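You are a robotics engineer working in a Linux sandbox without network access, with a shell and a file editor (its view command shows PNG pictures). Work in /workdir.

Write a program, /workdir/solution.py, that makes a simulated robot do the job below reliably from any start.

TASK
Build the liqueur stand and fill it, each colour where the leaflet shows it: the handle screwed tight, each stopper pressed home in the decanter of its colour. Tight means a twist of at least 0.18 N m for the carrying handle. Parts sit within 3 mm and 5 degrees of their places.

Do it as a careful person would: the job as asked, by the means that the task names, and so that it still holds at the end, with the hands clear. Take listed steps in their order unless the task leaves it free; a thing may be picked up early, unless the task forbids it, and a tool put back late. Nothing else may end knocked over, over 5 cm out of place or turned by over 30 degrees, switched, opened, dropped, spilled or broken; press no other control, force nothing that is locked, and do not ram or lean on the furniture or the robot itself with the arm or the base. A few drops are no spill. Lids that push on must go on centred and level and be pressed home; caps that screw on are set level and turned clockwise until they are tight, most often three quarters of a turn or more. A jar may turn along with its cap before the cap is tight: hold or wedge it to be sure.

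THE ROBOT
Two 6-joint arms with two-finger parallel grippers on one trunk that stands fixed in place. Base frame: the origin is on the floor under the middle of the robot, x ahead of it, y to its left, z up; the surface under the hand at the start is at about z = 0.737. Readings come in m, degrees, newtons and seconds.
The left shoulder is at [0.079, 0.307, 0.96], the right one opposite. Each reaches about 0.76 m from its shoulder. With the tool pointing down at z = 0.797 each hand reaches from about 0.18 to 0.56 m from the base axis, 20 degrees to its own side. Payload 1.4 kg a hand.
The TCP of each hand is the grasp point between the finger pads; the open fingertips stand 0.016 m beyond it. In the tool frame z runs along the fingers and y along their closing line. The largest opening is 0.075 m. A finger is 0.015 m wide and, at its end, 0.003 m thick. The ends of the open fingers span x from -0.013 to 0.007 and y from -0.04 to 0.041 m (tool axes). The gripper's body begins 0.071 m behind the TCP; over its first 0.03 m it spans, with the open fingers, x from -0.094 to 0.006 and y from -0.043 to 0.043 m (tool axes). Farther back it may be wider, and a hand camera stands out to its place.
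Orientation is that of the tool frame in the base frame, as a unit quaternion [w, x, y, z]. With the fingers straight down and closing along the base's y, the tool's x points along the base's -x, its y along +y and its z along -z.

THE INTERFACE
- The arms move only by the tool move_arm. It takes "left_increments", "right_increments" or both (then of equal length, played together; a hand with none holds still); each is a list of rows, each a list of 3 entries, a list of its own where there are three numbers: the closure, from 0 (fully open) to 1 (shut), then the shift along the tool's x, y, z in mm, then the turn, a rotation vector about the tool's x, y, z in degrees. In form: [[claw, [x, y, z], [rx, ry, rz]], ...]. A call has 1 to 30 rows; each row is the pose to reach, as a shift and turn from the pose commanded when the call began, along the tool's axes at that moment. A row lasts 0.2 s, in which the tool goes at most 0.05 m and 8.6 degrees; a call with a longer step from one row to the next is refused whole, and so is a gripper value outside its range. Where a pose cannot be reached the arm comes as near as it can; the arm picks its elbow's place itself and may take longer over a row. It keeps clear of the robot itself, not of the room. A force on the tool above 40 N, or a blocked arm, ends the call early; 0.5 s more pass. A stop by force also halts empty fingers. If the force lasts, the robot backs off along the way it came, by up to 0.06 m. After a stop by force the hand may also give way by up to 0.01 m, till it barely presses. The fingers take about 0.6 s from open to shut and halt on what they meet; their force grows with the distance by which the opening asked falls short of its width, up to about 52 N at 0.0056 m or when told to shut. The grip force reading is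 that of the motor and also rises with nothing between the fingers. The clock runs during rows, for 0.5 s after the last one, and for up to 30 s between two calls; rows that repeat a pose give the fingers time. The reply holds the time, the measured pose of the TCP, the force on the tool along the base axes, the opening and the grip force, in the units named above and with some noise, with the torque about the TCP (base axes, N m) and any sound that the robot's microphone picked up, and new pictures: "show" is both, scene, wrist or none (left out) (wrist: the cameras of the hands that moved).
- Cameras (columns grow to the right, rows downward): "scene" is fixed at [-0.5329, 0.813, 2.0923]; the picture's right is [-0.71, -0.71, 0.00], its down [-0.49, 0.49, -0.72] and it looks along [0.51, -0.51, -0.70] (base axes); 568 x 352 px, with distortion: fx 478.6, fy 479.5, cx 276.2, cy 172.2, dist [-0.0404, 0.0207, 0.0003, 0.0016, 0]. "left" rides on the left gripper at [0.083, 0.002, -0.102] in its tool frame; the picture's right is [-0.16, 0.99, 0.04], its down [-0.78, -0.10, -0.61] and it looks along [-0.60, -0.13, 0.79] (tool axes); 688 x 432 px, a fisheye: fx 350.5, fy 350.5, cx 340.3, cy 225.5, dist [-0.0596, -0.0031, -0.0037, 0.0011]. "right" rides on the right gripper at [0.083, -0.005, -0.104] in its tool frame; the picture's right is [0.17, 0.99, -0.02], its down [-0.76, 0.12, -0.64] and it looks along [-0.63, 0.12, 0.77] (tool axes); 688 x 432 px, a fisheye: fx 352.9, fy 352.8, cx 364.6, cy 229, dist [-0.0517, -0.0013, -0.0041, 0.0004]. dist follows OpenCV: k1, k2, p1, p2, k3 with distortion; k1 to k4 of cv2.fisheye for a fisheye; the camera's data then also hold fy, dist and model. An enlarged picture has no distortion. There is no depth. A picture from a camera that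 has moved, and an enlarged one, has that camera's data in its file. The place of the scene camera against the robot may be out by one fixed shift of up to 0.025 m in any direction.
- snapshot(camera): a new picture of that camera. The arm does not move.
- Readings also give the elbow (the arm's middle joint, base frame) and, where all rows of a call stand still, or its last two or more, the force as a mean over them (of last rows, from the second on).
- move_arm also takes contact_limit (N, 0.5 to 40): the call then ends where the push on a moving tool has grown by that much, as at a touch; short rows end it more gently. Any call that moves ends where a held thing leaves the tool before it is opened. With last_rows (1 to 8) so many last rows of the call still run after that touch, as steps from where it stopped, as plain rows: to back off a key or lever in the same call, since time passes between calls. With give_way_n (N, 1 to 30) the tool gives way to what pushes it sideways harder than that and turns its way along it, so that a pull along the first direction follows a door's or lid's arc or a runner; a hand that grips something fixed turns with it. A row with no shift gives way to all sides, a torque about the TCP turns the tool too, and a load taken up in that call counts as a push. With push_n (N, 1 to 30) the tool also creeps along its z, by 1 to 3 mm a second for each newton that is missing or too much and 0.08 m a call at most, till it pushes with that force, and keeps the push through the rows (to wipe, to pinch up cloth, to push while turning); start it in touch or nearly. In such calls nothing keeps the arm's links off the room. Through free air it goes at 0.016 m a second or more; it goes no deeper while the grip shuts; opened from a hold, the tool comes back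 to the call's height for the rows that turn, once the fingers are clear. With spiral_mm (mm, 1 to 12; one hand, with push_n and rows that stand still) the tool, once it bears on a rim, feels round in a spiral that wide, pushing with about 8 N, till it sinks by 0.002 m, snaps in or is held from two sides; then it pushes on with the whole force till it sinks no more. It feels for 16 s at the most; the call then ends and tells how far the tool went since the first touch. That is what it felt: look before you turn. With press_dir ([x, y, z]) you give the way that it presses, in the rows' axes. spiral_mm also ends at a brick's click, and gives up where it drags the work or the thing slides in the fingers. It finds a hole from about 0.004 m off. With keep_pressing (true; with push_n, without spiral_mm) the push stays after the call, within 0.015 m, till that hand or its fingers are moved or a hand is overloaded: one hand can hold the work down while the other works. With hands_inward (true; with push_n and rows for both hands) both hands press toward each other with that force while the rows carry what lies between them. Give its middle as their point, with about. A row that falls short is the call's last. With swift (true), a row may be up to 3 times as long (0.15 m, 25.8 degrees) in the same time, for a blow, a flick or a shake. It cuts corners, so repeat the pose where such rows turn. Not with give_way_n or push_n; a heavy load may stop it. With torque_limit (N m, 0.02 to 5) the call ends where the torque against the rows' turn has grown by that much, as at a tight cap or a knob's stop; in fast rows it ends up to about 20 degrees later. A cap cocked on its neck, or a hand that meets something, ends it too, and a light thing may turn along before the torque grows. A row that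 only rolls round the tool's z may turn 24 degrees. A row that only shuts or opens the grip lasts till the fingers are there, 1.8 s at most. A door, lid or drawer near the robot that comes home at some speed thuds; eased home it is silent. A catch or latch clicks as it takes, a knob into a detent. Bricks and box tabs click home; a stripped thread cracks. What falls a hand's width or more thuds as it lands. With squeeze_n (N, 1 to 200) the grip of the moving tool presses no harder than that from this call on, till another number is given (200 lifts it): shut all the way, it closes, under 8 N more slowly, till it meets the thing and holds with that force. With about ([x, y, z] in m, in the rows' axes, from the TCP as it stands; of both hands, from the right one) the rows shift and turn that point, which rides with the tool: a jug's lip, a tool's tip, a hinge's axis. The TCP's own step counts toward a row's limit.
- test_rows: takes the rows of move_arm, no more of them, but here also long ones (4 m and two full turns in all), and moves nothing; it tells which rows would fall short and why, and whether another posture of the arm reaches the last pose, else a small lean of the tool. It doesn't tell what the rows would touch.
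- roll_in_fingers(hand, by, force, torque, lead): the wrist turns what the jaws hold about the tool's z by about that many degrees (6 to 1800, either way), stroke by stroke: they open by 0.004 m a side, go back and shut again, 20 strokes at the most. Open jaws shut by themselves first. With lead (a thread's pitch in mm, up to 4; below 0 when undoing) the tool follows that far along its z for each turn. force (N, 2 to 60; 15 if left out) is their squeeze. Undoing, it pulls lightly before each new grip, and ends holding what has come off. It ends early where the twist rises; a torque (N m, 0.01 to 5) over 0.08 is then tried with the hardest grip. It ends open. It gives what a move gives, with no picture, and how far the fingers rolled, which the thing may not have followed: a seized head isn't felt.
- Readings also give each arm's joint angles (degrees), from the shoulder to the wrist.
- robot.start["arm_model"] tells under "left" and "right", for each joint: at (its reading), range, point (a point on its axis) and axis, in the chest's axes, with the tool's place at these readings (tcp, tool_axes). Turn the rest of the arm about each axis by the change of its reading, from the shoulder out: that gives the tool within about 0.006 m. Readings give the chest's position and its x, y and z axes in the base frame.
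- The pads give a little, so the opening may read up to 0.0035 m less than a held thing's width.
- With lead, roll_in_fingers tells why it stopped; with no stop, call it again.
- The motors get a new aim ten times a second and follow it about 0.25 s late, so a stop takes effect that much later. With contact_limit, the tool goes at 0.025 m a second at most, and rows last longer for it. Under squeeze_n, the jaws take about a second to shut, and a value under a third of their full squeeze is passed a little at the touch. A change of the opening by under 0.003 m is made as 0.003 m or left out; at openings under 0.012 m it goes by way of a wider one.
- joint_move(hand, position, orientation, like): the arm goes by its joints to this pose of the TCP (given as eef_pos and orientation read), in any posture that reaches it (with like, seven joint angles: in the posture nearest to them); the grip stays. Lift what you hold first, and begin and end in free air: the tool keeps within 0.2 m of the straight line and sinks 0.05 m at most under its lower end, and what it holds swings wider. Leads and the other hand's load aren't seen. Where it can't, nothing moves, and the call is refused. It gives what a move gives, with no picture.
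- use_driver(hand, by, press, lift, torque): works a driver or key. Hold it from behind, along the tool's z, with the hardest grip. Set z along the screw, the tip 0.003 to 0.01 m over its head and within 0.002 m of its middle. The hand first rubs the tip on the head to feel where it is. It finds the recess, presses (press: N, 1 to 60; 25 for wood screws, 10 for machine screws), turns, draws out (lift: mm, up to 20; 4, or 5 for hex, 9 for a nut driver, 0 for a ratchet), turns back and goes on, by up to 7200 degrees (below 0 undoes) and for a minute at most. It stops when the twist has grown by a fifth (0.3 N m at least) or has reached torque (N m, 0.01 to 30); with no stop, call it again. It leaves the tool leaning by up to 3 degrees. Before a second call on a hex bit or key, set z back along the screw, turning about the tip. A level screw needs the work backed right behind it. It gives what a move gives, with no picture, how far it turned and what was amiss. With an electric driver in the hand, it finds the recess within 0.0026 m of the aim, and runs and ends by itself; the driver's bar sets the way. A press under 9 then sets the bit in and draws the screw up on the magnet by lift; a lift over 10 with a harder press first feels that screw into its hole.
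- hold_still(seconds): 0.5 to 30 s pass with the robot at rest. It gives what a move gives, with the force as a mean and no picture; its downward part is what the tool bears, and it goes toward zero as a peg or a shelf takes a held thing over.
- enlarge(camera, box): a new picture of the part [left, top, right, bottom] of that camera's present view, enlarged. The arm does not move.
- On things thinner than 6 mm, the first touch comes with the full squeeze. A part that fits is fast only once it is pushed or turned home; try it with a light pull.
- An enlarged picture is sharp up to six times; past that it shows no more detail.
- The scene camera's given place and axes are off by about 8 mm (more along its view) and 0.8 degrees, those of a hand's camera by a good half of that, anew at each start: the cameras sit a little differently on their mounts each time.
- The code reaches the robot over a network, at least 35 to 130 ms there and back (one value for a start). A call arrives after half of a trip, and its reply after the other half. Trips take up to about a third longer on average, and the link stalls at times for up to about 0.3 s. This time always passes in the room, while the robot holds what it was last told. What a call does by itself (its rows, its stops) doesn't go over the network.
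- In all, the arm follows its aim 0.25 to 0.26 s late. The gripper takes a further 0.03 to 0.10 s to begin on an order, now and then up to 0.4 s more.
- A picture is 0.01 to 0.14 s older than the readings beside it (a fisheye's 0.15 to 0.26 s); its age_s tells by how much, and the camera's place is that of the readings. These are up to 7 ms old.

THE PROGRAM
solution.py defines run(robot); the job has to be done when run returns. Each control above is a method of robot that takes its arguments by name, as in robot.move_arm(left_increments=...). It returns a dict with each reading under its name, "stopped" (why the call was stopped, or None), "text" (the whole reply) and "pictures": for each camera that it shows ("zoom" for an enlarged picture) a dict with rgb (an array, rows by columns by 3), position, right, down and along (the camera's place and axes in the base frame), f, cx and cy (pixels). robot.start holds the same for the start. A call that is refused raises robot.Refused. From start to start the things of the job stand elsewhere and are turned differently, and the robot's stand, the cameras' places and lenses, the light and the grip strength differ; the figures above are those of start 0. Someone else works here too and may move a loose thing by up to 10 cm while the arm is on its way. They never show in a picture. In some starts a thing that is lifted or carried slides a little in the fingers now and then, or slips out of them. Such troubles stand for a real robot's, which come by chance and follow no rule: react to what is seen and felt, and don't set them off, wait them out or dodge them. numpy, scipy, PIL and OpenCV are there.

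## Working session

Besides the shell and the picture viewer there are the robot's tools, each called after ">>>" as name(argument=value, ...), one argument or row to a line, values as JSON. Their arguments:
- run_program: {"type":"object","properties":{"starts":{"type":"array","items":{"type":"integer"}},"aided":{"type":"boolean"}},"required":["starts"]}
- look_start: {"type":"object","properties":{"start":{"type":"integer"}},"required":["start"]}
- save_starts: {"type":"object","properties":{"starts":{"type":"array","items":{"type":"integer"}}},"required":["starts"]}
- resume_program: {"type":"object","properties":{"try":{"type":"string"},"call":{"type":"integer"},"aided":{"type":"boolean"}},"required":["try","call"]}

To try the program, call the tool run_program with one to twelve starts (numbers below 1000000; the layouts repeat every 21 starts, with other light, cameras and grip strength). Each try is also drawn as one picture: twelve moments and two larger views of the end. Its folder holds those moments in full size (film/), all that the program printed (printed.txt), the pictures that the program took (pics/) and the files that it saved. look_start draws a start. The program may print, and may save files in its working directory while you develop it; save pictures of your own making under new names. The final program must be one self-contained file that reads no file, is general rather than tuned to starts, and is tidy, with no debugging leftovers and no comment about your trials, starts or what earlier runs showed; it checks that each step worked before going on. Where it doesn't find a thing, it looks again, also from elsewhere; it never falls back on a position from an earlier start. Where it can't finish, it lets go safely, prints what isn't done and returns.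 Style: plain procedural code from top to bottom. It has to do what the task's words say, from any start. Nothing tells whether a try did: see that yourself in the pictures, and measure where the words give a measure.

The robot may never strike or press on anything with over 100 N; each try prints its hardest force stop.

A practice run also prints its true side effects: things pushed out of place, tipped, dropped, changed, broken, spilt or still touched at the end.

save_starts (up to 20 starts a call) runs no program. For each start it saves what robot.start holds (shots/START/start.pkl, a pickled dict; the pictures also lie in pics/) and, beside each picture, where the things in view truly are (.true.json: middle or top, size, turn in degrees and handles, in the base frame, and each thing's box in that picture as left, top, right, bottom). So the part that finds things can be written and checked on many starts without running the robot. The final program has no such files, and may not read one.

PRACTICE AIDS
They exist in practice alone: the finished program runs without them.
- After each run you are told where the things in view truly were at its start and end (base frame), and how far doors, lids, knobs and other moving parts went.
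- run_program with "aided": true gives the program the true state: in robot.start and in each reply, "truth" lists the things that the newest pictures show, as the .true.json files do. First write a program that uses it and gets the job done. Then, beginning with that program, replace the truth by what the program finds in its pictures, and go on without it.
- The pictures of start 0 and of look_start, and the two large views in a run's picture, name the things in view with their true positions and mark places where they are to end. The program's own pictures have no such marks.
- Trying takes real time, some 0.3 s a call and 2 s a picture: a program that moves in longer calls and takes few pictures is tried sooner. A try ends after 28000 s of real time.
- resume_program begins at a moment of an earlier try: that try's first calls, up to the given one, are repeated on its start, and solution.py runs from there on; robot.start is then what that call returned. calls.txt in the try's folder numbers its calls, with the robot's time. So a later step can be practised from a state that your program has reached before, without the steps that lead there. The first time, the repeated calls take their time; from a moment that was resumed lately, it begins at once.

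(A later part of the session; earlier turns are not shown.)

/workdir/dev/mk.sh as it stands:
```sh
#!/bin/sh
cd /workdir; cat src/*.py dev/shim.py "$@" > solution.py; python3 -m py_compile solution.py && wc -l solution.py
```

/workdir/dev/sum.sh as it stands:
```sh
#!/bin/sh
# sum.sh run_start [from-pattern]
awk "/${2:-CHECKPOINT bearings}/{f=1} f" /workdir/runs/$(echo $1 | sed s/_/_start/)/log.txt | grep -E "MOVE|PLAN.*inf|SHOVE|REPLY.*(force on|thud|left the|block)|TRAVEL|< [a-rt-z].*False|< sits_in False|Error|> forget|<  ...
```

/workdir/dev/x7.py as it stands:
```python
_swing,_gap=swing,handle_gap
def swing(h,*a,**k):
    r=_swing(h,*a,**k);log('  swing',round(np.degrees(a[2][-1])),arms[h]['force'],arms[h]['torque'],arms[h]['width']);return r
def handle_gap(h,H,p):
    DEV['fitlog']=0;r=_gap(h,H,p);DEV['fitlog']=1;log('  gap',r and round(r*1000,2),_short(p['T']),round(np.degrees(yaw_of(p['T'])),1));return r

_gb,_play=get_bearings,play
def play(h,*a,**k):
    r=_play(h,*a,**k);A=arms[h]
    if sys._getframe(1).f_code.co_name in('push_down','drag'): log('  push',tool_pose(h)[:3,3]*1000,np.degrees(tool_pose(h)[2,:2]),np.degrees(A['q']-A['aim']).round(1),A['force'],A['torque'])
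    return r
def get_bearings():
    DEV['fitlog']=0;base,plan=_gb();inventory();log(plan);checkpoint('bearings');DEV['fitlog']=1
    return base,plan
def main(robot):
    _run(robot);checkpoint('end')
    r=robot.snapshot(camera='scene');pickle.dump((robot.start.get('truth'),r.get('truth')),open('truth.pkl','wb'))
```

```bash
cd /workdir; cat src/60_grips.py src/70_handle.py
```

```text
# ---------------------------------------------------------------- choosing grips

# Where turned parts are gripped: the height and how much wider the fingers open, in mm, and how much less that is liked.
GRIP_PLACES = {"pillar": [(27, 13, 0), (27, 7, 1), (33, 9, 1.2)],
               "glass": [(48, 13, 0), (48, 6, 1), (52, 8, 1), (30, 8, 1.5)],
               "decanter": [(103, 13, 0), (108, 7, 1), (60, 10, 1.5)],
               "post": [(40, 13, 0)],
               "stopper": [(23, 13, 0), (23, 6, 1), (7, 8, 1.5)],
               "handle": [(104, 13, 0), (70, 34, 0.3), (108, 6, 1), (70, 10, 1), (45, 10, 1)]}
# How far toward the fingertips the part's axis may lie, in mm, and how much less that is liked.
BITES = [(3, 0), (8, 0.25), (11, 0.7), (13, 1.5)]
HOVER = 0.04
LEAD_IN = 0.022


def width_at(kind, height):
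    heights, radii = sized(PROFILE[kind]).T
    return 2 * np.interp(height, heights, radii)


def plate_webs():
    """The strips between the plate's four inner holes that the fingers can span: where they touch."""
    holes = [(np.array([x, y], float), r) for x, y, r in HOLES["plate"] if r > 10 and x * y == 0]
    return [(a + unit(b - a) * r, b + unit(a - b) * s, min(r, s) < 20)
            for (a, r), (b, s) in itertools.permutations(holes, 2) if length(a - b) - r - s < 60]


def grips_of(kind, awkward=False):
    """The grips on a kind of thing: the tool's pose in its frame, its width there, the opening, a cost."""
    grips = []
    if kind == "plate":
        for (a, b, narrow), tilt in itertools.product(plate_webs(), np.arange(0, 61, 4) * DEG):
            slope = 1 / (np.sin(tilt) + np.cos(tilt))
            inside = MM * np.array([7 - 10 * slope, 0, 26 - 10 * (slope + 1 / np.cos(tilt))])
            axes = about(2, np.arctan2(*(b - a) * [-1, 1])) @ about(1, np.pi - tilt)
            width = sized(length(b - a)) + (3 + 1.5 * narrow) * MM
            grips.append((pose(sized([*(a + b) / 2, 2.5]), axes) @ pose(-inside), width, min(width + 0.011, WIDEST),
                          4 * narrow + abs(tilt - 20 * DEG) + (8 + 24 * narrow) * max(tilt - 42 * DEG, 0)))
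    else:
        places = [place for place in GRIP_PLACES[kind] if awkward or place[2] < 1]
        for (height, spare, cost), (bite, more), tilt in itertools.product(places, BITES, np.arange(-135, 136, 7.5) * DEG):
            width = width_at(kind, sized(height))
            # Seen end on by the hand's camera, a part doesn't show how it sits in the fingers.
            end_on = np.exp(-((tilt + 39 * DEG) / (18 * DEG)) ** 2)
            grips.append((pose(sized([0, 0, height]), about(1, np.pi - tilt)) @ pose((0, 0, -bite * MM)), width,
                          width + spare * MM, cost + more + end_on))
    return dict(zip(("T", "width", "opening", "cost"), map(np.array, zip(*grips))))


def slanting_grips(thing, count=20000):
    """Chance grips that meet a lying thing at a slant and can be reached; it swings into line as the fingers shut."""
    kind, chance = thing["kind"], world["chance"]
    height, spare, cost = np.array(GRIP_PLACES[kind])[chance.integers(len(GRIP_PLACES[kind]), size=count)].T
    slant, pinch = chance.uniform(-35, 35, count) * DEG, chance.uniform((-5, -2, 5), (6, 2, 14), (count, 3)) * MM
    axes = about(2, chance.uniform(0, 2 * np.pi, count)) @ about(0, slant) @ about(1, chance.uniform(0, 2 * np.pi, count))
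    width = width_at(kind, sized(height))
    grips = {"T": pose(np.outer(sized(height + chance.uniform(-6, 6, count)), UP), axes) @ pose(-pinch), "width": width,
             "opening": np.minimum(width + spare * MM + 0.012 * np.abs(slant), WIDEST),
             "cost": 1 + cost + 3 * slant ** 2 + (length(pinch) / 0.013) ** 4}
    grips = some_grips(grips, axes[:, :, 2] @ thing["T"][2, :3] < -0.3)
    cost = np.min([rate_tools(hand, thing["T"] @ grips["T"], grips["opening"], thing, thing["T"], HOVER) for hand in SIDE], axis=0)
    return some_grips(grips, np.argsort(cost + grips["cost"])[:min(np.isfinite(cost).sum(), 40)])


def any_grips(thing):
    """The grips that will do for just moving a thing elsewhere."""
    sets = [grips_of(thing["kind"], awkward=True)]
    while not upright(thing) and len(sets) < 80 and sum(len(grips["T"]) for grips in sets[1:]) < 40:
        sets.append(slanting_grips(thing))
    return {key: np.concatenate([grips[key] for grips in sets]) for key in sets[0]}


def some_grips(grips, which):
    return {key: values[which] for key, values in grips.items()}


def plain_grips(kind):
    """The usual grips on an upright thing: from above or from the side, with the camera below."""
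    grips = grips_of(kind)
    return some_grips(grips, (grips["T"][:, 0, 2] > -0.3) & (grips["T"][:, 2, 2] < 0.1))


def spins_of(kind, step=10):
    """The turns about its own axis that leave a thing as it is."""
    return pose(axes=about(2, np.arange(0, 360, 180 if kind == "plate" else step) * DEG))


def way_out(tool):
    """The steepest way along which open fingers leave a thing without sweeping through it."""
    return unit(UP - tool[..., :3, 1] * tool[..., 2:3, 1])


def backed_off(tool, distance):
    return shifted(tool, way_out(tool) * distance)


def rate_tools(hand, tools, openings, thing, T, rise):
    """What it costs to have the tool at these poses round a thing at T, and to rise from there.

    Once the thing is held, the margins that its move was planned with may be used up.
    Poses like those in which something has failed cost more.
    """
    held = "in hand" in thing
    least_gap, least_angle = (-2 * MM, 0.0) if held else (MM, DEG)
    cost, q = np.full(len(tools), np.inf), joints_for(hand, tools)
    index = np.flatnonzero((leeway(q) > least_angle) & (tools[:, 2, 3] - 0.1 * tools[:, 2, 2] > world["table"] + 0.02))
    spare = np.minimum(leeway(q[index]), leeway(joints_for(hand, backed_off(tools[index], rise))) + least_angle)
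    balls = arm_balls(hand, q[index], openings[index], loaded=False)
    # Where a thing seems sunk into the table, the table is that much lower.
    sunk = np.clip(-over_table(placed_balls(T, thing_balls(thing["kind"]))), 0, 4 * MM)
    gap = np.where(spare > least_angle, np.minimum((over_table(balls) + sunk) * (1 if held else 3), 0.014), -1.0)
    # The plate's rest is open in the middle, where the plate is gripped.
    others, itself = obstacles(thing, *known("rest") * (thing["kind"] == "plate")), [] if held else [dict(thing, T=T)]
    for share in (0, 0.2, 0.5, 1):
        alive = gap > least_gap
        raised = balls[alive] + share * rise * way_out(tools[index[alive]])[:, None] @ np.eye(3, 4)
        gap[alive] = np.minimum.reduce([gap[alive], clearance(raised, others, 0.014), 5 * clearance(raised, itself, 0.003)])
    ease = np.maximum([gap / MM, spare / DEG], -2)
    risk = (1.5 * np.exp(-ease / 6) + 4 * np.exp(-ease / 1.5)).sum(0)
    cost[index] = np.where(gap > least_gap, risk, np.inf)
    for apart in (tools - tool for tried, tool in world["failures"] if tried == hand):
        cost += 1.5 * np.exp(-(length(apart[:, :2, 3]) / 0.04) ** 2 - (apart[:, :3, :3] ** 2).sum((1, 2)))
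    return cost + 0.6 * (1 + tools[:, 2, 2]) + 4 * tools[:, 2, 1] ** 2


def rate_grips(hand, thing, T, grips, rise=HOVER):
    """For each grip on a thing at pose T: the cost and the tool's pose at the best turn about its axis."""
    tools = T @ spins_of(thing["kind"], 2 if "in hand" in thing else 10) @ grips["T"][:, None]
    openings = np.repeat(grips["opening"], tools.shape[1])
    cost = rate_tools(hand, tools.reshape(-1, 4, 4), openings, thing, T, rise).reshape(tools.shape[:2])
    return cost.min(1), tools[np.arange(len(tools)), cost.argmin(1)]


# ---------------------------------------------------------------- picking up and putting in
# A place is a pose "at" in the frame of a "host", with the "depth" by which the thing sinks into it.

def pose_of(place, lift=0.0):
    return shifted(place["host"]["T"] @ place["at"], UP * lift)


def carried(kind, old, new):
    """The least motion that takes a thing from one pose to another, leaving out turns that change nothing."""
    if kind in SLAB:
        new = min(new @ spins_of(kind), key=lambda T: abs(wrap(yaw_of(T) - yaw_of(old))))
        return new @ inverse(old)
    return pose(new[:3, 3], align(old[:3, 2], new[:3, 2])) @ pose(-old[:3, 3])


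def squared(in_hand, slack=0.0):
    """A thing's pose in the hand, turned about the pinch until its axis is within slack of lying flat on the pads."""
    axis, foot = in_hand[:3, 2], in_hand[:3, 3]
    pinch = pose(foot + axis * (axis @ (UP * 8 * MM - foot)))
    flat = unit(np.array([axis[0], np.clip(axis[1], -slack, slack), axis[2]]))
    return pinch @ pose(axes=align(axis, flat)) @ inverse(pinch) @ in_hand


def measure_in_hand(hand, view, flip=False):
    """Find how the held thing sits in the fingers; it may have slid or swung between the pads.

    The plate may show nearly edge on, and then only a close guess leads to it.
    """
    thing, tool, best = arms[hand]["held"], tool_pose(hand), None
    swings = [(angle, 2) for angle in np.arange(1, 10) if thing["kind"] == "plate"] + [(angle, 9) for angle in (4, 9, 16, 26)]
    for swing, doubt in [(0, 2), (0, 9)] + [(way * angle, doubt) for angle, doubt in swings for way in (1, -1)]:
        thing["T"] = tool @ pose(axes=about(1, swing * DEG)) @ thing["in hand"]
        found = best_fit(view, thing, (2, 6, 2, doubt + 1, 1, doubt + 1), doubt * MM, tool[:3, :3], flip)
        if matches(found, best["match"] + 0.04 if best else 0.4) and found["count"] > 60:
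            best = found
        if matches(best, 0.62):
            break
    if best:
        thing["in hand"] = squared(inverse(tool) @ best["T"], 3 * DEG)
    thing["T"] = tool @ thing["in hand"]


def move_stand(change):
    for thing in world["things"]:
        if thing.get("mounted"):
            moved = change @ thing["T"]
            thing["T"] = pose(moved[:3, 3], about(2, yaw_of(moved)))


def close_fit(view, part, doubt):
    """Fit the base or the plate to a close picture of a bit of it; what that tells little of, such as the height, stays."""
    found = best_fit(view, part, (0.15, 0.15, 0.3, 2, 2, 1.5), doubt)
    if found:
        before, info = part["T"] @ found["centre"], found["info"] * (60 / view["f"]) ** 2
        stiffness = np.diag((np.array([0.02, 0.02, 0.3, 1.3, 1.3, 0.8]) * np.repeat([DEG, MM], 3)) ** -2)
        step = np.linalg.solve(info + stiffness, info @ as_nudge(inverse(before) @ found["T"] @ found["centre"]))
        found["T"] = before @ nudge(step) @ inverse(found["centre"])
    return found


def measure_stand(hand, part, doubt, view=None):
    """Look at the base or the plate, or use a close picture of it, and correct the pose of all that is mounted."""
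    if view:
        found = close_fit(view, part, doubt)
    else:
        spread = (0.15, 0.15, 0.4 * doubt / MM, doubt / MM, doubt / MM, 1.2)
        found = best_fit(look_at(hand, part, 0.0, 0.75), part, spread, doubt, depths=(0, -doubt, doubt))
    if matches(found, 0.45):
        move_stand(found["T"] @ inverse(part["T"]))
    return matches(found, 0.45)


def measure_host(hand, host, view=None):
    """Correct the pose of what takes a thing: by a close picture if there is one, else by ever wider ones.

    A decanter that is hidden behind its stopper is placed by the plate.
    """
    correct = measure_stand if host["kind"] in SLAB else measure
    if host["kind"] == "table" or (view and correct(hand, host, 4 * MM, view)) or correct(hand, host, 4 * MM):
        return True
    if host["kind"] == "decanter":
        host["T"] = pose_of(host["place"])
        return measure_host(hand, host["place"]["host"])
    return correct(hand, host, 0.015)


def find_stand_again(hand):
    """Search widely for a stand that someone may have moved."""
    part = [thing for thing in known("base") + known("plate") if thing.get("mounted")][-1]
    view = go_and_see(hand, middle_of(part), 0.12, 0.4) and look_at(hand, part, 0.1)
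    starts = part["T"] @ pose(axes=about(2, np.arange(-32, 33, 4) * DEG)) if view else []
    found = best_of(fit(view, part, (1, 1, 5, 100, 100, 2), 0.11, guess=T) for T in starts)
    if matches(found):
        move_stand(found["T"] @ inverse(part["T"]))


def rise(hand, height=HOVER):
    """Go up and away, as far as the joints allow."""
    tools = backed_off(tool_pose(hand), np.linspace([height], 0, 9))
    return glide(hand, tools[np.argmax(leeway(joints_for(hand, tools)) > 0)])


def let_go(hand, opening):
    arm = arms[hand]
    del arm["held"]["in hand"]
    arm["held"] = None
    set_fingers(hand, opening, 2)


def has_dropped(hand):
    """Whether the held thing is gone from the fingers; if so, it will be searched for."""
    thing = arms[hand]["held"]
    if thing and not still_holds(hand):
        let_go(hand, 0.03)
        forget(thing)
    return not arms[hand]["held"]


def grasp(move):
    """Go to a thing, see where it is now, and shut the fingers on it. Tells whether they hold it."""
    hand, thing, tool, width, opening = (move[key] for key in ("hand", "thing", "tool", "width", "opening"))
    arm, planned = arms[hand], thing["T"]
    park(OTHER[hand])
    arm["opening"] = arm["release"] = opening
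    if not travel(hand, joints_for(hand, backed_off(tool, HOVER))):
        return False
    scan(hand, middle_of(thing), 0.16)
    if not (measure_host(hand, thing) if thing.get("mounted") else is_known(thing) and measure(hand, thing, 10 * MM, flip=True)):
        if not thing.get("mounted"):
            forget(thing)
        return False
    goal = carried(thing["kind"], planned, thing["T"]) @ tool
    if length(as_nudge(inverse(tool) @ goal) / np.repeat([0.4, 0.02], 3)) > 1:
        return False
    if np.isinf(rate_tools(hand, goal[None], np.array([opening]), thing, thing["T"], 0.02)[0]):
        return False
    reached = all(settle(hand, backed_off(goal, height), 3 * MM) for height in (HOVER, 4 * MM))
    if reached and measure(hand, thing, 2 * MM):
        goal = carried(thing["kind"], planned, thing["T"]) @ tool
    if reached and settle(hand, goal):
        play(hand, [arm["aim"]] * 4, [width + 4 * MM, width, 0, 0])
        if -7 * MM < arm["width"] - width < 6 * MM:
            return True
        set_fingers(hand, opening, 2)
    rise(hand)
    return False


def pick(move):
    """Take a thing and lift it. Tells whether it is held."""
    hand, thing = move["hand"], move["thing"]
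    if not grasp(move):
        return False
    arms[hand]["held"], thing["origin"] = thing, thing["T"]
    thing["in hand"] = squared(inverse(tool_pose(hand)) @ thing["T"])
    rise(hand)
    if not has_dropped(hand):
        measure_in_hand(hand, look_at(hand, thing), flip=thing["kind"] == "pillar" and not upright(thing))
    return bool(arms[hand]["held"])


def grip_now(hand):
    arm = arms[hand]
    return {"T": inverse(arm["held"]["in hand"])[None], "opening": np.array([arm["release"]]), "cost": np.zeros(1)}


def tool_over(thing, tool, place, lift):
    """The tool's pose, much like the given one, that has the held thing so high over its place."""
    return carried(thing["kind"], tool @ thing["in hand"], pose_of(place, lift)) @ tool


def line_up(hand, tool, place):
    """Steer the held thing by sight until it hangs just over its place. Tells whether that worked."""
    thing, aim = arms[hand]["held"], tool
    for closely in [False] + [True] * 3 * (place["depth"] > 0):
        if has_dropped(hand):
            return False
        view = look_at(hand, thing, 0.012)
        measure_in_hand(hand, view)
        if not measure_host(hand, place["host"], view if closely else None):
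            return False
        before, aim = aim, tool_over(thing, tool, place, max(place["depth"], place["proud"]) + 3.5 * MM)
        if closely and length(((aim - before) @ thing["in hand"])[:3, 3]) < 1.2 * MM:
            break
        if not settle(hand, aim, 2.2 * MM):
            return False
    return True


def sink(hand, tool, place, feelers):
    """Lower the held thing into its place; where it catches on the rim, feel round a few times.

    Pressed on the rim, the wrist yields and the thing slides on outward, so each try starts a little short.
    """
    thing, depth, q = arms[hand]["held"], place["depth"], arms[hand]["q"]
    short = (tool_at(hand, pushing_down(q, 1.0)) - tool_at(hand, q))[:3, 3] * [1, 1, 0]
    offsets = [0.2 * short] + [short + about(2, 2.4 * i + feelers) @ [1.8 * MM * np.sqrt(i), 0, 0] for i in range(feelers)]

    def reaches(lift):
        stopped = glide(hand, shifted(tool_over(thing, tool, place, lift), offsets[0]), 0.08)
        return np.inf if stopped else thing["T"][2, 3] - pose_of(place)[2, 3]

    for lift in [depth - 8 * MM, depth - 14 * MM][:int(depth / 8 / MM)] + [-2 * MM]:
        while (height := reaches(lift)) > max(lift, place["proud"]) + 3.3 * MM:
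            del offsets[0]
            if not offsets or height > depth + 4 * MM or np.isinf(reaches(height + 1.5 * MM)):
                return False
        offsets[0] = offsets[0] / 2
    return True


def lead_in(hand, place):
    """Carry the held thing over a place and lower it in. Tells whether it went down."""
    thing, depth = arms[hand]["held"], place["depth"]
    for feelers in (4, 8, 12) if depth else (0,):
        cost, (tool,) = rate_grips(hand, thing, pose_of(place), grip_now(hand), depth + LEAD_IN)
        above = tool_over(thing, tool, place, depth + LEAD_IN)
        if np.isinf(cost[0]) or not travel(hand, joints_for(hand, above)):
            break
        lined_up = line_up(hand, tool, place)
        if lined_up and sink(hand, tool, place, feelers) and not has_dropped(hand):
            return True
        rise(hand, above[2, 3] - tool_pose(hand)[2, 3])
        if has_dropped(hand):
            break
        if depth and not lined_up:
            find_stand_again(hand)
    return False


def sits_in(hand, thing, place):
    """Look at a thing that was let go, from elsewhere too if need be. Tells whether it is in its place."""
    sides, seen, lean = [], False, (1.2 if thing["kind"] == "plate" and place["depth"] else 6) * DEG
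    while len(sides) < 3:
        view, fits = look_at(hand, thing, 0.012), []
        for start in (carried(thing["kind"], thing["T"], pose_of(place)) @ thing["T"], thing["T"]):
            thing["T"] = start
            fits.append(best_fit(view, thing, (1.5, 1.5, 5, 2, 2, 3), 5 * MM))
        found = best_of(fits)
        if matches(found):
            thing["T"], seen = found["T"], True
            off = inverse(pose_of(place)) @ thing["T"]
            if length(off[:2, 3]) < 4.5 * MM and off[2, 3] < place["proud"] + 3 * MM and off[2, 2] > np.cos(lean):
                return True
        if not place["depth"]:
            break
        sides.append(unit(tool_pose(hand)[:3, :3] @ [0.5, 0, -1]))
        if go_and_see(hand, middle_of(thing), 0.06, 0.25, UP, sides):
            measure_host(hand, place["host"])
    if not seen:
        forget(thing)
    return False
```

```bash
cd /workdir; cat src/75_plan.py
```

```text
# ---------------------------------------------------------------- planning the moves

TABLE = {"kind": "table", "T": pose()}
RELAY_COST = 1.2
SHOVE = 0.05
NO_MOVE = {"cost": np.inf}
BASE_SHIFTS = [(0, 0, 0)] + [about(2, angle * DEG) @ [-far, 0, 0] for far in (0.02, 0.038) for angle in (-80, -40, 0, 40, 80)]
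BASE_TURNS = np.arange(-24, 25, 8) * DEG


def place_costs(thing, place, grips):
    return {hand: rate_grips(hand, thing, pose_of(place), grips, place["depth"] + LEAD_IN)[0] for hand in SIDE}


def best_grip(thing, T, grips, costs):
    """The cheapest way to hold a thing at T, given what each hand's grips cost at the move's other end."""
    best = NO_MOVE
    for hand, cost in costs.items():
        usable = some_grips(dict(grips, cost=grips["cost"] + cost), np.isfinite(cost))
        if len(usable["cost"]):
            here, tools = rate_grips(hand, thing, T, usable)
            i = np.argmin(here + usable["cost"])
            if here[i] + usable["cost"][i] < best["cost"]:
                best = dict(some_grips(usable, i), cost=here[i] + usable["cost"][i], hand=hand, thing=thing, tool=tools[i])
    return best


def on_table(T):
    return {"host": TABLE, "at": T, "depth": 0.0, "proud": 0.0 if T[2, 2] > 0.7 else 0.01}


def spare_places(thing, count):
    """Some places where a thing could be set down for a while: on bare table, or for the plate on its rest."""
    kind, chance, cells = thing["kind"], world["chance"], world["cells"]
    if kind == "plate":
        steps = chance.uniform(-1, 1, (12 * count, 6)) * (0, 0, 1.6, 0.016, 0.045, 0)
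        steps[:, 3] *= np.cos(steps[:, 2])
        poses = shifted(known("rest")[0]["T"] @ nudge(steps), UP * height_of("rest"))
        room = clearance(placed_balls(poses, thing_balls(kind)), obstacles(thing, *known("rest")))
        return [on_table(T) for T in poses[room > 4 * MM]]
    taken = clearance(np.append(cells + UP * 0.01, 0 * cells[..., :1], axis=2)[..., None, :], obstacles()) < 0.035
    cells = cells[cv2.erode(np.uint8((world["bare"] > 0) | taken), np.ones((3, 3), np.uint8), borderValue=0) > 0]
    places = []
    for _ in range(count):
        lying = kind in ("stopper", "pillar") or (not upright(thing) and chance.random() < 0.5)
        poses = shifted(resting_poses(kind, lying, 24)[chance.integers(24)], cells)
        room = clearance(placed_balls(poses, thing_balls(kind)), obstacles(thing))
        cost = length(cells[:, :2] - chance.normal((0.42, 0), (0.08, 0.25))) - 3 * room
        if (room > 0.015).any():
            places.append(on_table(poses[np.argmin(cost + 9 * (room <= 0.015))]))
    return places


def cheapest(moves):
    return min(moves, key=lambda move: move["cost"], default=NO_MOVE)


def moves_to(thing, stops, grips):
    """The best move of a thing to each of some places that it can reach."""
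    rated = {hand: rate_grips(hand, thing, thing["T"], grips) for hand in SIDE}
    grips, costs = dict(grips, index=np.arange(len(grips["T"]))), {hand: rated[hand][0] for hand in SIDE}
    moves = [dict(best_grip(thing, pose_of(stop), grips, costs), to=stop) for stop in stops]
    return [dict(move, tool=rated[move["hand"]][1][move["index"]]) for move in moves if np.isfinite(move["cost"])]


def later_costs(things, holes):
    """For each of the things, how much harder it gets to fill the holes with the others once that one is used."""
    if not 0 < len(holes) < len(things):
        return np.zeros(len(things))
    grips = grips_of(things[0]["kind"])
    costs = [[min(best_grip(thing, thing["T"], grips, there)["cost"], 6) for thing in things]
             for there in (place_costs(things[0], place, grips) for place in holes)]
    totals = {order: sum(row[i] for row, i in zip(costs, order)) for order in itertools.permutations(range(len(things)), len(holes))}
    without = np.array([min(total for order, total in totals.items() if i not in order) for i in range(len(things))])
    return without - without.min()


def plan_move(things, place, holes):
    """The best first move that brings one of the things to a place: straight there, or by way of a stop."""
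    moves, later = [], dict(zip(map(id, things), later_costs(things, [h for h in holes if h["colour"] == place["colour"]])))
    for awkward, count, good_enough in ((False, 12, 3.5), (True, 16, 7), (True, 40, 20)):
        grips = grips_of(things[0]["kind"], awkward)
        there = place_costs(things[0], place, grips)
        moves += [dict(best_grip(thing, thing["T"], grips, there), to=place) for thing in things]
        if cheapest(moves)["cost"] > good_enough:
            stops = [dict(stop, onward=RELAY_COST + best_grip(things[0], pose_of(stop), grips, there)["cost"])
                     for stop in holes + spare_places(things[0], count)]
            stops = [stop for stop in stops if stop["onward"] < cheapest(moves)["cost"]]
            for thing in things:
                first = any_grips(thing) if good_enough > 7 else grips
                moves += [dict(move, cost=move["cost"] + move["to"]["onward"]) for move in moves_to(thing, stops, first)]
        if cheapest(moves)["cost"] < good_enough + RELAY_COST:
            break
    return min(moves, key=lambda move: move["cost"] + later.get(id(move.get("thing")), 0))


def cost_among(things, thing, grips=None):
    """What the easiest grip on a thing would cost if only these other things were there."""
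    present, world["things"] = world["things"], things
    grips = grips or any_grips(thing)
    cost = best_grip(thing, thing["T"], grips, dict.fromkeys(SIDE, 0 * grips["cost"]))["cost"]
    world["things"] = present
    return cost


def move_away(thing, point):
    """The best move of a thing to a handy place that is well away from a point."""
    grips = grips_of(thing["kind"])
    stops = [stop for stop in spare_places(thing, 40) if length(stop["at"][:3, 3] - point) > 0.24
             and cost_among(obstacles(thing), dict(thing, T=stop["at"]), grips) < 1]
    return cheapest(moves_to(thing, stops, any_grips(thing)))


def shove_along(thing, way):
    """The best push of a lying thing along a way with shut fingers; the handier it lies then, the cheaper."""
    path = shifted(thing["T"], np.outer([0.4, 0.7, 1], way * SHOVE))
    if clearance(placed_balls(path, thing_balls(thing["kind"])), obstacles(thing)).min() < 5 * MM:
        return NO_MOVE
    behind = middle_of(thing) - np.outer(np.arange(0, 0.1, MM), way)
    behind = behind[np.argmax(distance(thing, to_local(thing["T"], behind)) > 0.014)]
    push, moves = way * (SHOVE + 0.008), []
    for hand in SIDE:
        x, y, _ = to_local(SHOULDER[hand], behind)
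        yaw, pitch, roll = world["chance"].uniform((-0.6, 1.9, -1.7), (0.6, 3.1, 1.7), (8000, 3)).T
        tools = pose(behind, about(2, yaw + np.arctan2(y, x)) @ about(1, pitch) @ about(2, roll)) @ pose((0, 0, 3 * MM - TIP))
        cost = np.zeros(len(tools))
        for step in np.outer([0, 1, 0.5], push):
            free = np.isfinite(cost)
            cost[free] += rate_tools(hand, shifted(tools[free], step), 0 * cost[free], thing, shifted(thing["T"], step), HOVER) / 3
        moves.append({"cost": cost.min(), "hand": hand, "thing": thing, "tool": tools[cost.argmin()], "push": push})
    move, shoved = cheapest(moves), dict(thing, T=path[-1])
    if np.isfinite(move["cost"]):
        move["cost"] += min(cost_among(obstacles(thing), shoved, grips_of(thing["kind"], awkward=True)), 5)
        move["cost"] += 150 * max(min(length((middle_of(shoved) - SHOULDER[hand][:3, 3])[:2]) for hand in SIDE) - 0.64, 0)
    return dict(move, width=0.0, opening=0.0)


def make_room(thing):
    """A move that frees a thing which is hard to grip: a loose neighbour is taken away, or else it is shoved."""
    others = [t for t in loose_things() if t is not thing and t["kind"] in PROFILE]
    others.sort(key=lambda t: length(middle_of(t) - middle_of(thing)))
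    present = cost_among(obstacles(), thing)
    if present < 5:
        return NO_MOVE
    for count, other in enumerate(others[:5], 1):
        if cost_among(obstacles(*others[:count]), thing) < min(present - 3, 7):
            move = move_away(other, middle_of(thing))
            if np.isfinite(move["cost"]):
                return move
    return cheapest(shove_along(thing, way) for way in about(2, np.arange(0, 360, 15) * DEG)[:, 0] if not upright(thing))


def unless_too_hard(move, things):
    """The given move of one of the things; if it is very hard, a move that frees one of them first."""
    return cheapest([move] + [make_room(thing) for thing in things if move["cost"] > 10])


def set_aside(hand):
    """Put down on the table what the hand holds, if anything. A thing that hangs askew touches down early."""
    thing = arms[hand]["held"]
    places = spare_places(thing, 30) + [on_table(thing["origin"])] if thing else []
    costs = [rate_grips(hand, thing, pose_of(place), grip_now(hand))[0][0] for place in places]
    for i, early in zip(np.argsort(costs), (0.0, 0.01, 0.02, 0.02)):
        if not has_dropped(hand) and lead_in(hand, dict(places[i], proud=max(places[i]["proud"], early))):
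            let_go(hand, arms[hand]["release"])
            rise(hand)


def shove(move):
    """Push a thing along with shut fingers; where it ends up has to be seen."""
    glide(move["hand"], shifted(tool_pose(move["hand"]), move["push"]), 0.1)
    rise(move["hand"])
    forget(move["thing"])


def carry_out(move):
    """Shove a thing, or pick it up and put it into a place. Tells whether it is seen to sit there."""
    hand = move["hand"]
    if not (grasp if "push" in move else pick)(move):
        world["failures"].append((hand, move["tool"]))
    elif "push" in move:
        shove(move)
    elif lead_in(hand, move["to"]):
        let_go(hand, move["opening"])
        rise(hand)
        return sits_in(hand, move["thing"], move["to"])
    else:
        world["failures"].append((hand, tool_pose(hand)))
        set_aside(hand)
    return False


def hands_are_free():
    return not any(arm["held"] for arm in arms.values())


def working_cost(base, T):
    """How hard it would be to lay the plate and to put in the glasses next to the handle, with the base at pose T."""
    parts = [{"kind": kind, "T": shifted(T, (0.008, 0, 0)) @ pose(sized([0, y, z]))}
             for kind, y, z in (("plate", 0, 49.5), ("handle", 0, 54.5), ("glass", 56, 22.3), ("glass", -56, 22.3))]
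    # On the table the camera bars the flattest grips, so they take a stop in another hole.
    grips = plain_grips("glass")
    grips["cost"] += RELAY_COST * (grips["T"][:, 2, 2] > -0.45)
    filling = max(cost_among(parts, glass, grips) for glass in parts[2:])
    # Until the plate gives a hold for it, the base can be shifted but hardly turned.
    plate, grips = known("plate")[0], grips_of("plate")
    there = place_costs(plate, on_table(pose(T[:3, 3] + (0.004, 0, 0.08), base["T"][:3, :3])), grips)
    relayed = 1.5 + min(np.min(cost + grips["cost"]) for cost in there.values())
    return filling + min(best_grip(plate, plate["T"], grips, there)["cost"], relayed, 9)


def in_the_way(base, goal, things):
    """Those of the things that the base would come up against if it were shifted and then turned to a pose."""
    unturned = pose(goal[:3, 3], base["T"][:3, :3])
    swept = placed_balls(np.vstack([between(T, unturned, np.linspace(0, 1, 4)) for T in (base["T"], goal)]), thing_balls("base"))
    gaps = [clearance(swept, [thing]) for thing in things]
    return [thing for thing, gap in zip(things, gaps) if gap.min() < min(0, gap[0] - 2 * MM)]


def handy_pose(base):
    """Where the base should stand: as it does, or shifted a little if that makes the work much easier."""
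    others, options = [thing for thing in obstacles(*known("pillar")) if not thing.get("mounted")], []
    for shift, angle in itertools.product(BASE_SHIFTS, BASE_TURNS):
        T = shifted(base["T"], shift) @ pose(axes=about(2, angle))
        barring = in_the_way(base, between(base["T"], T, 1.1), others)
        if all(other["kind"] in GRIP_PLACES for other in barring):
            options.append((1.2 + 0.2 * len(barring) + 0.1 * abs(angle), T))
    best = (working_cost(base, base["T"]), base["T"])
    for bother, T in sorted(options, key=lambda option: option[0]):
        cost = bother + working_cost(base, T) if bother + 1.8 < best[0] else np.inf
        if cost < best[0]:
            best = (cost, T)
    return best[1]


def fetch_early(base, goal):
    """Bring forward what is in the base's way, and what the stand will hide from the hands once it is built up."""
    stand = [{"kind": "stand", "T": goal, "box": sized([(-x, -y, 0), (x, y, z)])}
             for x, y, z in ((122, 87, 23), (115, 81, 56), (73, 71, 79), (81, 26, 95), (67, 16, 175))]
    for _ in range(8):
        take_stock([])
        fixed, moves = obstacles(base, *[t for t in loose_things() if sort_of(t) != "rack"]), []
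        for thing in known("glass") + known("decanter") + known("stopper") + known("handle"):
            later = cost_among(fixed + stand[:2 if thing["kind"] == "handle" else 5], thing)
            if (later > 3.5 and later > min(cost_among(fixed + [base], thing) + 1.3, 4)) or in_the_way(base, goal, [thing]):
                moves.append(unless_too_hard(move_away(thing, goal[:3, 3]), [thing]))
        if np.isinf(cheapest(moves)["cost"]) or not hands_are_free():
            break
        carry_out(cheapest(moves))


def sliding_grip(part, change):
    """The best grip on the base's post or on the plate for sliding the stand by a change of pose."""
    kind = "post" if part["kind"] == "base" else "plate"
    grips, ways = plain_grips(kind), list(itertools.product(SIDE, spins_of(kind)))
    cost = grips["cost"]
    for step in (change, inverse(change)):
        move_stand(step)
        cost = cost + [rate_tools(hand, part["T"] @ spin @ grips["T"], grips["opening"], part, part["T"], HOVER) for hand, spin in ways]
    way, i = np.unravel_index(cost.argmin(), cost.shape)
    return dict(some_grips(grips, i), cost=cost[way, i], hand=ways[way][0], thing=part, tool=part["T"] @ ways[way][1] @ grips["T"][i])


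def slide_stand(part, goal):
    """Slide the stand over the table by the base or the plate, if the way is clear, until it is seen at its goal.

    The hand turns farther by the slack of fingers and pins. A plate that this has raised from its pillars counts as loose again.
    """
    base, slack = known("base")[0], 2.5 * DEG
    for _ in range(3):
        left = as_nudge(inverse(base["T"]) @ goal)
        if not part["mounted"] or (length(left[3:]) < 0.012 and (part is base or abs(left[2]) < 3 * DEG)):
            break
        end = pose(goal[:3, 3], base["T"][:3, :3]) if part is base else goal @ pose(axes=about(2, slack * np.sign(left[2])))
        blocked = in_the_way(base, end if part is base else goal, [thing for thing in obstacles() if not thing.get("mounted")])
        move = NO_MOVE if blocked else sliding_grip(part, end @ inverse(base["T"]))
        if np.isfinite(move["cost"]) and grasp(move):
            hand, before = move["hand"], tool_pose(move["hand"])
            drag(hand, shifted(end, UP * (base["T"] - end)[2, 3]) @ inverse(base["T"]) @ before)
            move_stand(tool_pose(hand) @ inverse(before))
            set_fingers(hand, move["opening"], 2)
            rise(hand)
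            find_stand_again(hand)
            part["mounted"] = part is base or sits_in(hand, part, part["place"])
            slack = np.clip(0.8 * wrap(yaw_of(end) - yaw_of(base["T"])) * np.sign(left[2]), 0, 8 * DEG)


def make_handy(part):
    """Slide the stand to where it is easy to work on; that place is chosen anew if someone has moved it."""
    base = known("base")[0]
    if length(base["T"][:3, 3] - base.get("left at", 0)) > 0.02:
        base["goal"] = handy_pose(base)
        fetch_early(base, base["goal"])
    slide_stand(part, base["goal"])
    base["left at"] = base["T"][:3, 3]


def easiest_order(kind, places):
    """An order in which to fill places so that those filled early bar the later ones least."""
    grips = plain_grips(kind)
    things, order = [{"kind": kind, "T": pose_of(place), "place": place} for place in places], []
    while things:
        costs = [cost_among(obstacles() + things, thing, grips) + 3 * thing["T"][0, 3] for thing in things]
        order.insert(0, things.pop(np.argmin(costs))["place"])
    return order


def next_move(things, place, holes):
    """The move that gets one of the things nearer to a place; what is in the way there goes first."""
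    shaft = placed_balls(shifted(pose_of(place), np.outer([0, 0.02, 0.04], UP)), thing_balls(things[0]["kind"]))
    for other in loose_things():
        if other["kind"] in PROFILE and clearance(shaft, [other]).min() < 2 * MM:
            if not any(other is thing for thing in things):
                return move_away(other, middle_of(other))
            things = [other]
    return unless_too_hard(plan_move(things, place, holes), things)


def bring(kind, place, holes=()):
    """Get a thing of that kind and of the place's colour into it, trying again as need be. Returns it, or None."""
    for _ in range(12):
        take_stock([kind])
        things = [t for t in loose_things() if t["kind"] == kind and place["colour"] in (None, t["colour"])]
        move = next_move(things, place, list(holes)) if things and hands_are_free() else NO_MOVE
        if np.isinf(move["cost"]):
            return None
        if carry_out(move) and move["to"] is place:
            thing = move["thing"]
            thing.update(mounted=True, place=place, T=carried(kind, thing["T"], pose_of(place)) @ thing["T"])
            return thing
    return None
```

```bash
cd /workdir; cat src/80_fasten.py src/90_run.py
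```

```text
# ---------------------------------------------------------------- screwing the handle tight

KNOB_HEIGHT = 104
KNOB_OPENING = 0.046
TIGHT_TORQUE = 0.36
LAST_TURN = 15 * DEG


def best_stroke(handle):
    """The hand, its first pose and its clockwise angle for the easiest long turn of the knob."""
    grips, step, best = plain_grips("handle"), 7.5 * DEG, (np.inf, None, None, 0)
    for hand, grip in itertools.product(SIDE, grips["T"][grips["cost"] < 0.29]):
        tools = pose(handle["T"][:3, 3], about(2, -step * np.arange(48))) @ grip
        cost = np.tile(rate_tools(hand, tools, np.full(48, KNOB_OPENING), handle, handle["T"], 0.035), 2)
        for first, count in itertools.product(range(48), range(5, 25)):
            total = cost[first:first + count + 1].max() + 36 / (count - 2)
            if total < best[0]:
                best = (total, hand, tools[first], count * step - LAST_TURN)
    return best[1:]


def swing(hand, start, knob, angles, **options):
    """Take the tool clockwise round the upright through the knob, from pose start through the angles."""
    return play(hand, joints_for(hand, pose(knob, about(2, -angles)) @ pose(-knob) @ start), **options)


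def handle_gap(hand, handle, plate):
    """How far the handle's foot is above the plate, or None if the handle isn't seen on its stud."""
    for doubt in (2.5, 4.5, 8):
        measure_host(hand, plate)
        found = best_fit(look_at(hand, handle), handle, (1, 1, 15, 0.7 * doubt, 0.7 * doubt, 3), doubt * MM)
        if matches(found, 0.4):
            handle["T"] = found["T"]
            return handle["T"][2, 3] - plate["T"][2, 3] - height_of("plate")
    return None


def tighten(hand, knob, idle):
    """Turn on in small steps until the twist shows that the handle is tight. Returns the greatest twist."""
    start, twist = tool_at(hand, arms[hand]["aim"]), 0.0
    for angle in np.linspace(0, LAST_TURN, 7)[1:]:
        if twist < TIGHT_TORQUE:
            swing(hand, start, knob, np.array([angle - DEG, angle, angle]))
            twist = max(twist, arms[hand]["torque"][2] - idle)
    return twist


def screw_in(handle, plate):
    """Turn the handle down its stud, stroke by stroke. Tells whether it ended tight."""
    hand, tool, span = best_stroke(handle)
    if not hand:
        return False
    arm, idle, tight = arms[hand], [], False
    park(OTHER[hand])
    arm["opening"] = KNOB_OPENING
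    pinch = to_local(tool, handle["T"][:3, 3] + UP * sized(KNOB_HEIGHT))
    if not travel(hand, joints_for(hand, shifted(tool, UP * 0.035))):
        return False
    for _ in range(int(2700 * DEG / span)):
        gap = handle_gap(hand, handle, plate)
        if gap is None or (tight and gap < 1.5 * MM):
            break
        knob = np.append(plate["T"][:2, 3], handle["T"][2, 3] + sized(KNOB_HEIGHT))
        tool = shifted(tool, knob - to_world(tool, pinch))
        if not settle(hand, tool):
            break
        play(hand, [arm["aim"]] * 3, [0.036, 0.03, 0])
        pressed, angles = shifted(tool, -UP * 3 * MM), np.linspace(0, span, int(span / (4 * DEG)) + 2)
        stopped = swing(hand, pressed, knob, angles[1:], torque_limit=0.22)
        if stopped:
            tight = tighten(hand, knob, np.median(idle or [0.05])) > 0.24
        else:
            idle.append(arm["torque"][2])
        set_fingers(hand, KNOB_OPENING, 2)
        turned = -turn_vector(tool_at(hand, arm["aim"])[:3, :3] @ tool[:3, :3].T)[2]
        swing(hand, tool, knob, np.linspace(turned, 0, int(abs(turned) / (7 * DEG)) + 2))
    rise(hand)
    if gap is None:
        sits_in(hand, handle, handle["place"])
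    return tight and gap is not None and gap < 1.5 * MM


def fasten_handle(stud):
    """Set the handle on its stud and screw it tight, fetching it again if it falls off. Tells whether that worked."""
    handle = None
    for _ in range(3):
        handle = handle if is_known(handle) else bring("handle", stud)
        if not handle or screw_in(handle, stud["host"]):
            return bool(handle)
    return False


# ---------------------------------------------------------------- pressing a stopper home

FIRM_PUSH = 31


def pressing_grip(stopper):
    """The grip on a stopper from which a push straight down bends the wrist least."""
    grips, moves = grips_of("stopper"), []
    for hand in SIDE:
        cost, tools = rate_grips(hand, stopper, stopper["T"], grips)
        q = joints_for(hand, tools)
        aims = pushing_down(q, FIRM_PUSH)
        cost += grips["cost"] + 5 * length(aims - q) + 20 * np.maximum(2 * DEG - leeway(aims), 0)
        i = np.argmin(cost)
        moves.append(dict(some_grips(grips, i), cost=cost[i], hand=hand, thing=stopper, tool=tools[i]))
    return cheapest(moves)


def push_down(hand):
    """Push down ever harder with what the hand grips. Tells whether it snapped in or bore a firm push."""
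    arm, snaps = arms[hand], world["snaps"]
    start, home = arm["aim"], False
    for force in range(4, 50, 3):
        aim = pushing_down(start, force)
        if home or leeway(aim) < 0 or play(hand, np.linspace(arm["aim"], aim, 3)[1:]):
            break
        home = world["snaps"] > snaps or arm["force"][2] > FIRM_PUSH
    play(hand, paced(np.linspace(arm["aim"], start, 20), 0.4))
    return home


def press_home(neck):
    """Put its stopper into a decanter's neck, take it anew from above and press it home. Tells whether that worked."""
    stopper, home = None, False
    for _ in range(5):
        if not is_known(stopper):
            stopper, home = bring("stopper", neck), False
        move = pressing_grip(stopper) if stopper else NO_MOVE
        if np.isinf(move["cost"]):
            break
        if grasp(move):
            home = push_down(move["hand"])
            set_fingers(move["hand"], move["opening"], 2)
            rise(move["hand"])
        if sits_in(move["hand"], stopper, neck) and home:
            return True
        world["failures"].append((move["hand"], move["tool"]))
    return False


# ---------------------------------------------------------------- the job

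def hole(host, spot, seat, entry, colour=None, proud=0.0):
    """A place, from the heights in mm at which a thing is seated and at which it enters; it may stay a little proud."""
    return {"host": host, "at": pose(sized([*spot, seat])), "depth": float(sized(entry - seat)), "colour": colour, "proud": proud * MM}


def get_bearings():
    """Calibrate the arms, find all things and read the leaflet. Returns the base and the plan."""
    world["things"] = [{"kind": "unknown", "T": pose(), "rough": True, "box": [(near, -0.9, 0), (1.0, 0.9, TABLE_HEIGHT + high)]}
                       for near, high in ((0.2, 0.13), (0.7, 0.3))]
    base, hand = find_base()
    if not (base and calibrate(hand, base) and calibrate(OTHER[hand], base)):
        return None, None
    base["mounted"] = True
    world["things"].append(base)
    world["cells"] = plane_grid((0.2, -0.85), (0.92, 0.95), 0.03, world["table"])
    world.update(unseen=nearness(middle_of(base), 0.55), bare=np.zeros(world["cells"].shape[:2]))
    if not take_stock(set(STOCK) - {"rack"}):
        return base, None
    world["things"] = [thing for thing in world["things"] if thing["kind"] != "unknown"]
    return base, find_front(base) and known("leaflet")[0]["plan"]


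def fill(kind, places):
    """Put a thing into each of the places; those still empty can serve as stops. Tells whether that worked."""
    places = easiest_order(kind, places)
    return all(bring(kind, place, places[i + 1:]) for i, place in enumerate(places))


def lay_plate(base):
    """Lay the plate on the pillars and turn the stand by it as need be. Returns the plate once it lies flat, or None."""
    for _ in range(3):
        plate = bring("plate", hole(base, (0, 0), 49.5, 66.8))
        if not plate:
            break
        make_handy(plate)
        if plate["mounted"]:
            return plate
    return None


def build():
    """Go through the leaflet's steps. Returns the first one that could not be done, or None."""
    base, plan = get_bearings()
    if not plan:
        return "finding the parts and reading the leaflet"
    make_handy(base)

    if not fill("pillar", [hole(base, corner, 10.3, 22.3) for corner in CORNERS]):
        return "setting the pillars into the base"
    make_handy(base)

    plate = lay_plate(base)
    if not plate:
        return "laying the plate on the pillars"

    if not fasten_handle(hole(plate, (0, 0), 8.5, 17.3, proud=2)):
        return "screwing the handle tight"

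    for kind, row in (("glass", BACK_ROW), ("glass", FRONT_ROW), ("decanter", MIDDLE_ROW)):
        if not fill(kind, [hole(plate, spot, -27.2, 5, plan[spot]) for spot in row]):
            return f"putting each {kind} in its place"

    necks = [hole(decanter, (0, 0), 103, 118, decanter["colour"], proud=1.5) for decanter in known("decanter") if decanter.get("mounted")]
    if not all(press_home(neck) for neck in easiest_order("stopper", necks)):
        return "pressing the stoppers home"
    return None


def withdraw():
    """Put down whatever is still held and take both hands clear."""
    for hand in list(SIDE) * 2:
        set_aside(hand)
        park(hand)


def run(robot):
    wake_up(robot)
    try:
        undone = build()
    except robot.Refused as refusal:
        undone = f"the step in which the robot refused a call ({refusal})"
    withdraw()
    print(f"Not done: {undone}, and all that follows it." if undone else "The stand is built and filled.")
```

```bash
cd /workdir/dev; ./mk.sh dev/x7.py; cat br.sh; python3 -m pyflakes ../solution.py 2>&1 | head; df -h /workdir | tail -1; du -sh /workdir/runs
```

```text
2541 solution.py
#!/bin/sh
for r in "$@"; do echo -n "$r: "; ./sum.sh $r | awk '/MOVE/{printf "%s %s%.1f%s | ",$1,substr($3,1,3),$4,($6=="table"?">":"");next} /find_stand|make_room/{next} {printf "**%s | ",substr($0,1,4) substr($0,length($0)>45?length($0)-30:5)}'; echo; done
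python3.13: No module named pyflakes
/dev/vda        252G   15G   67G  18% /
13G	/workdir/runs
```

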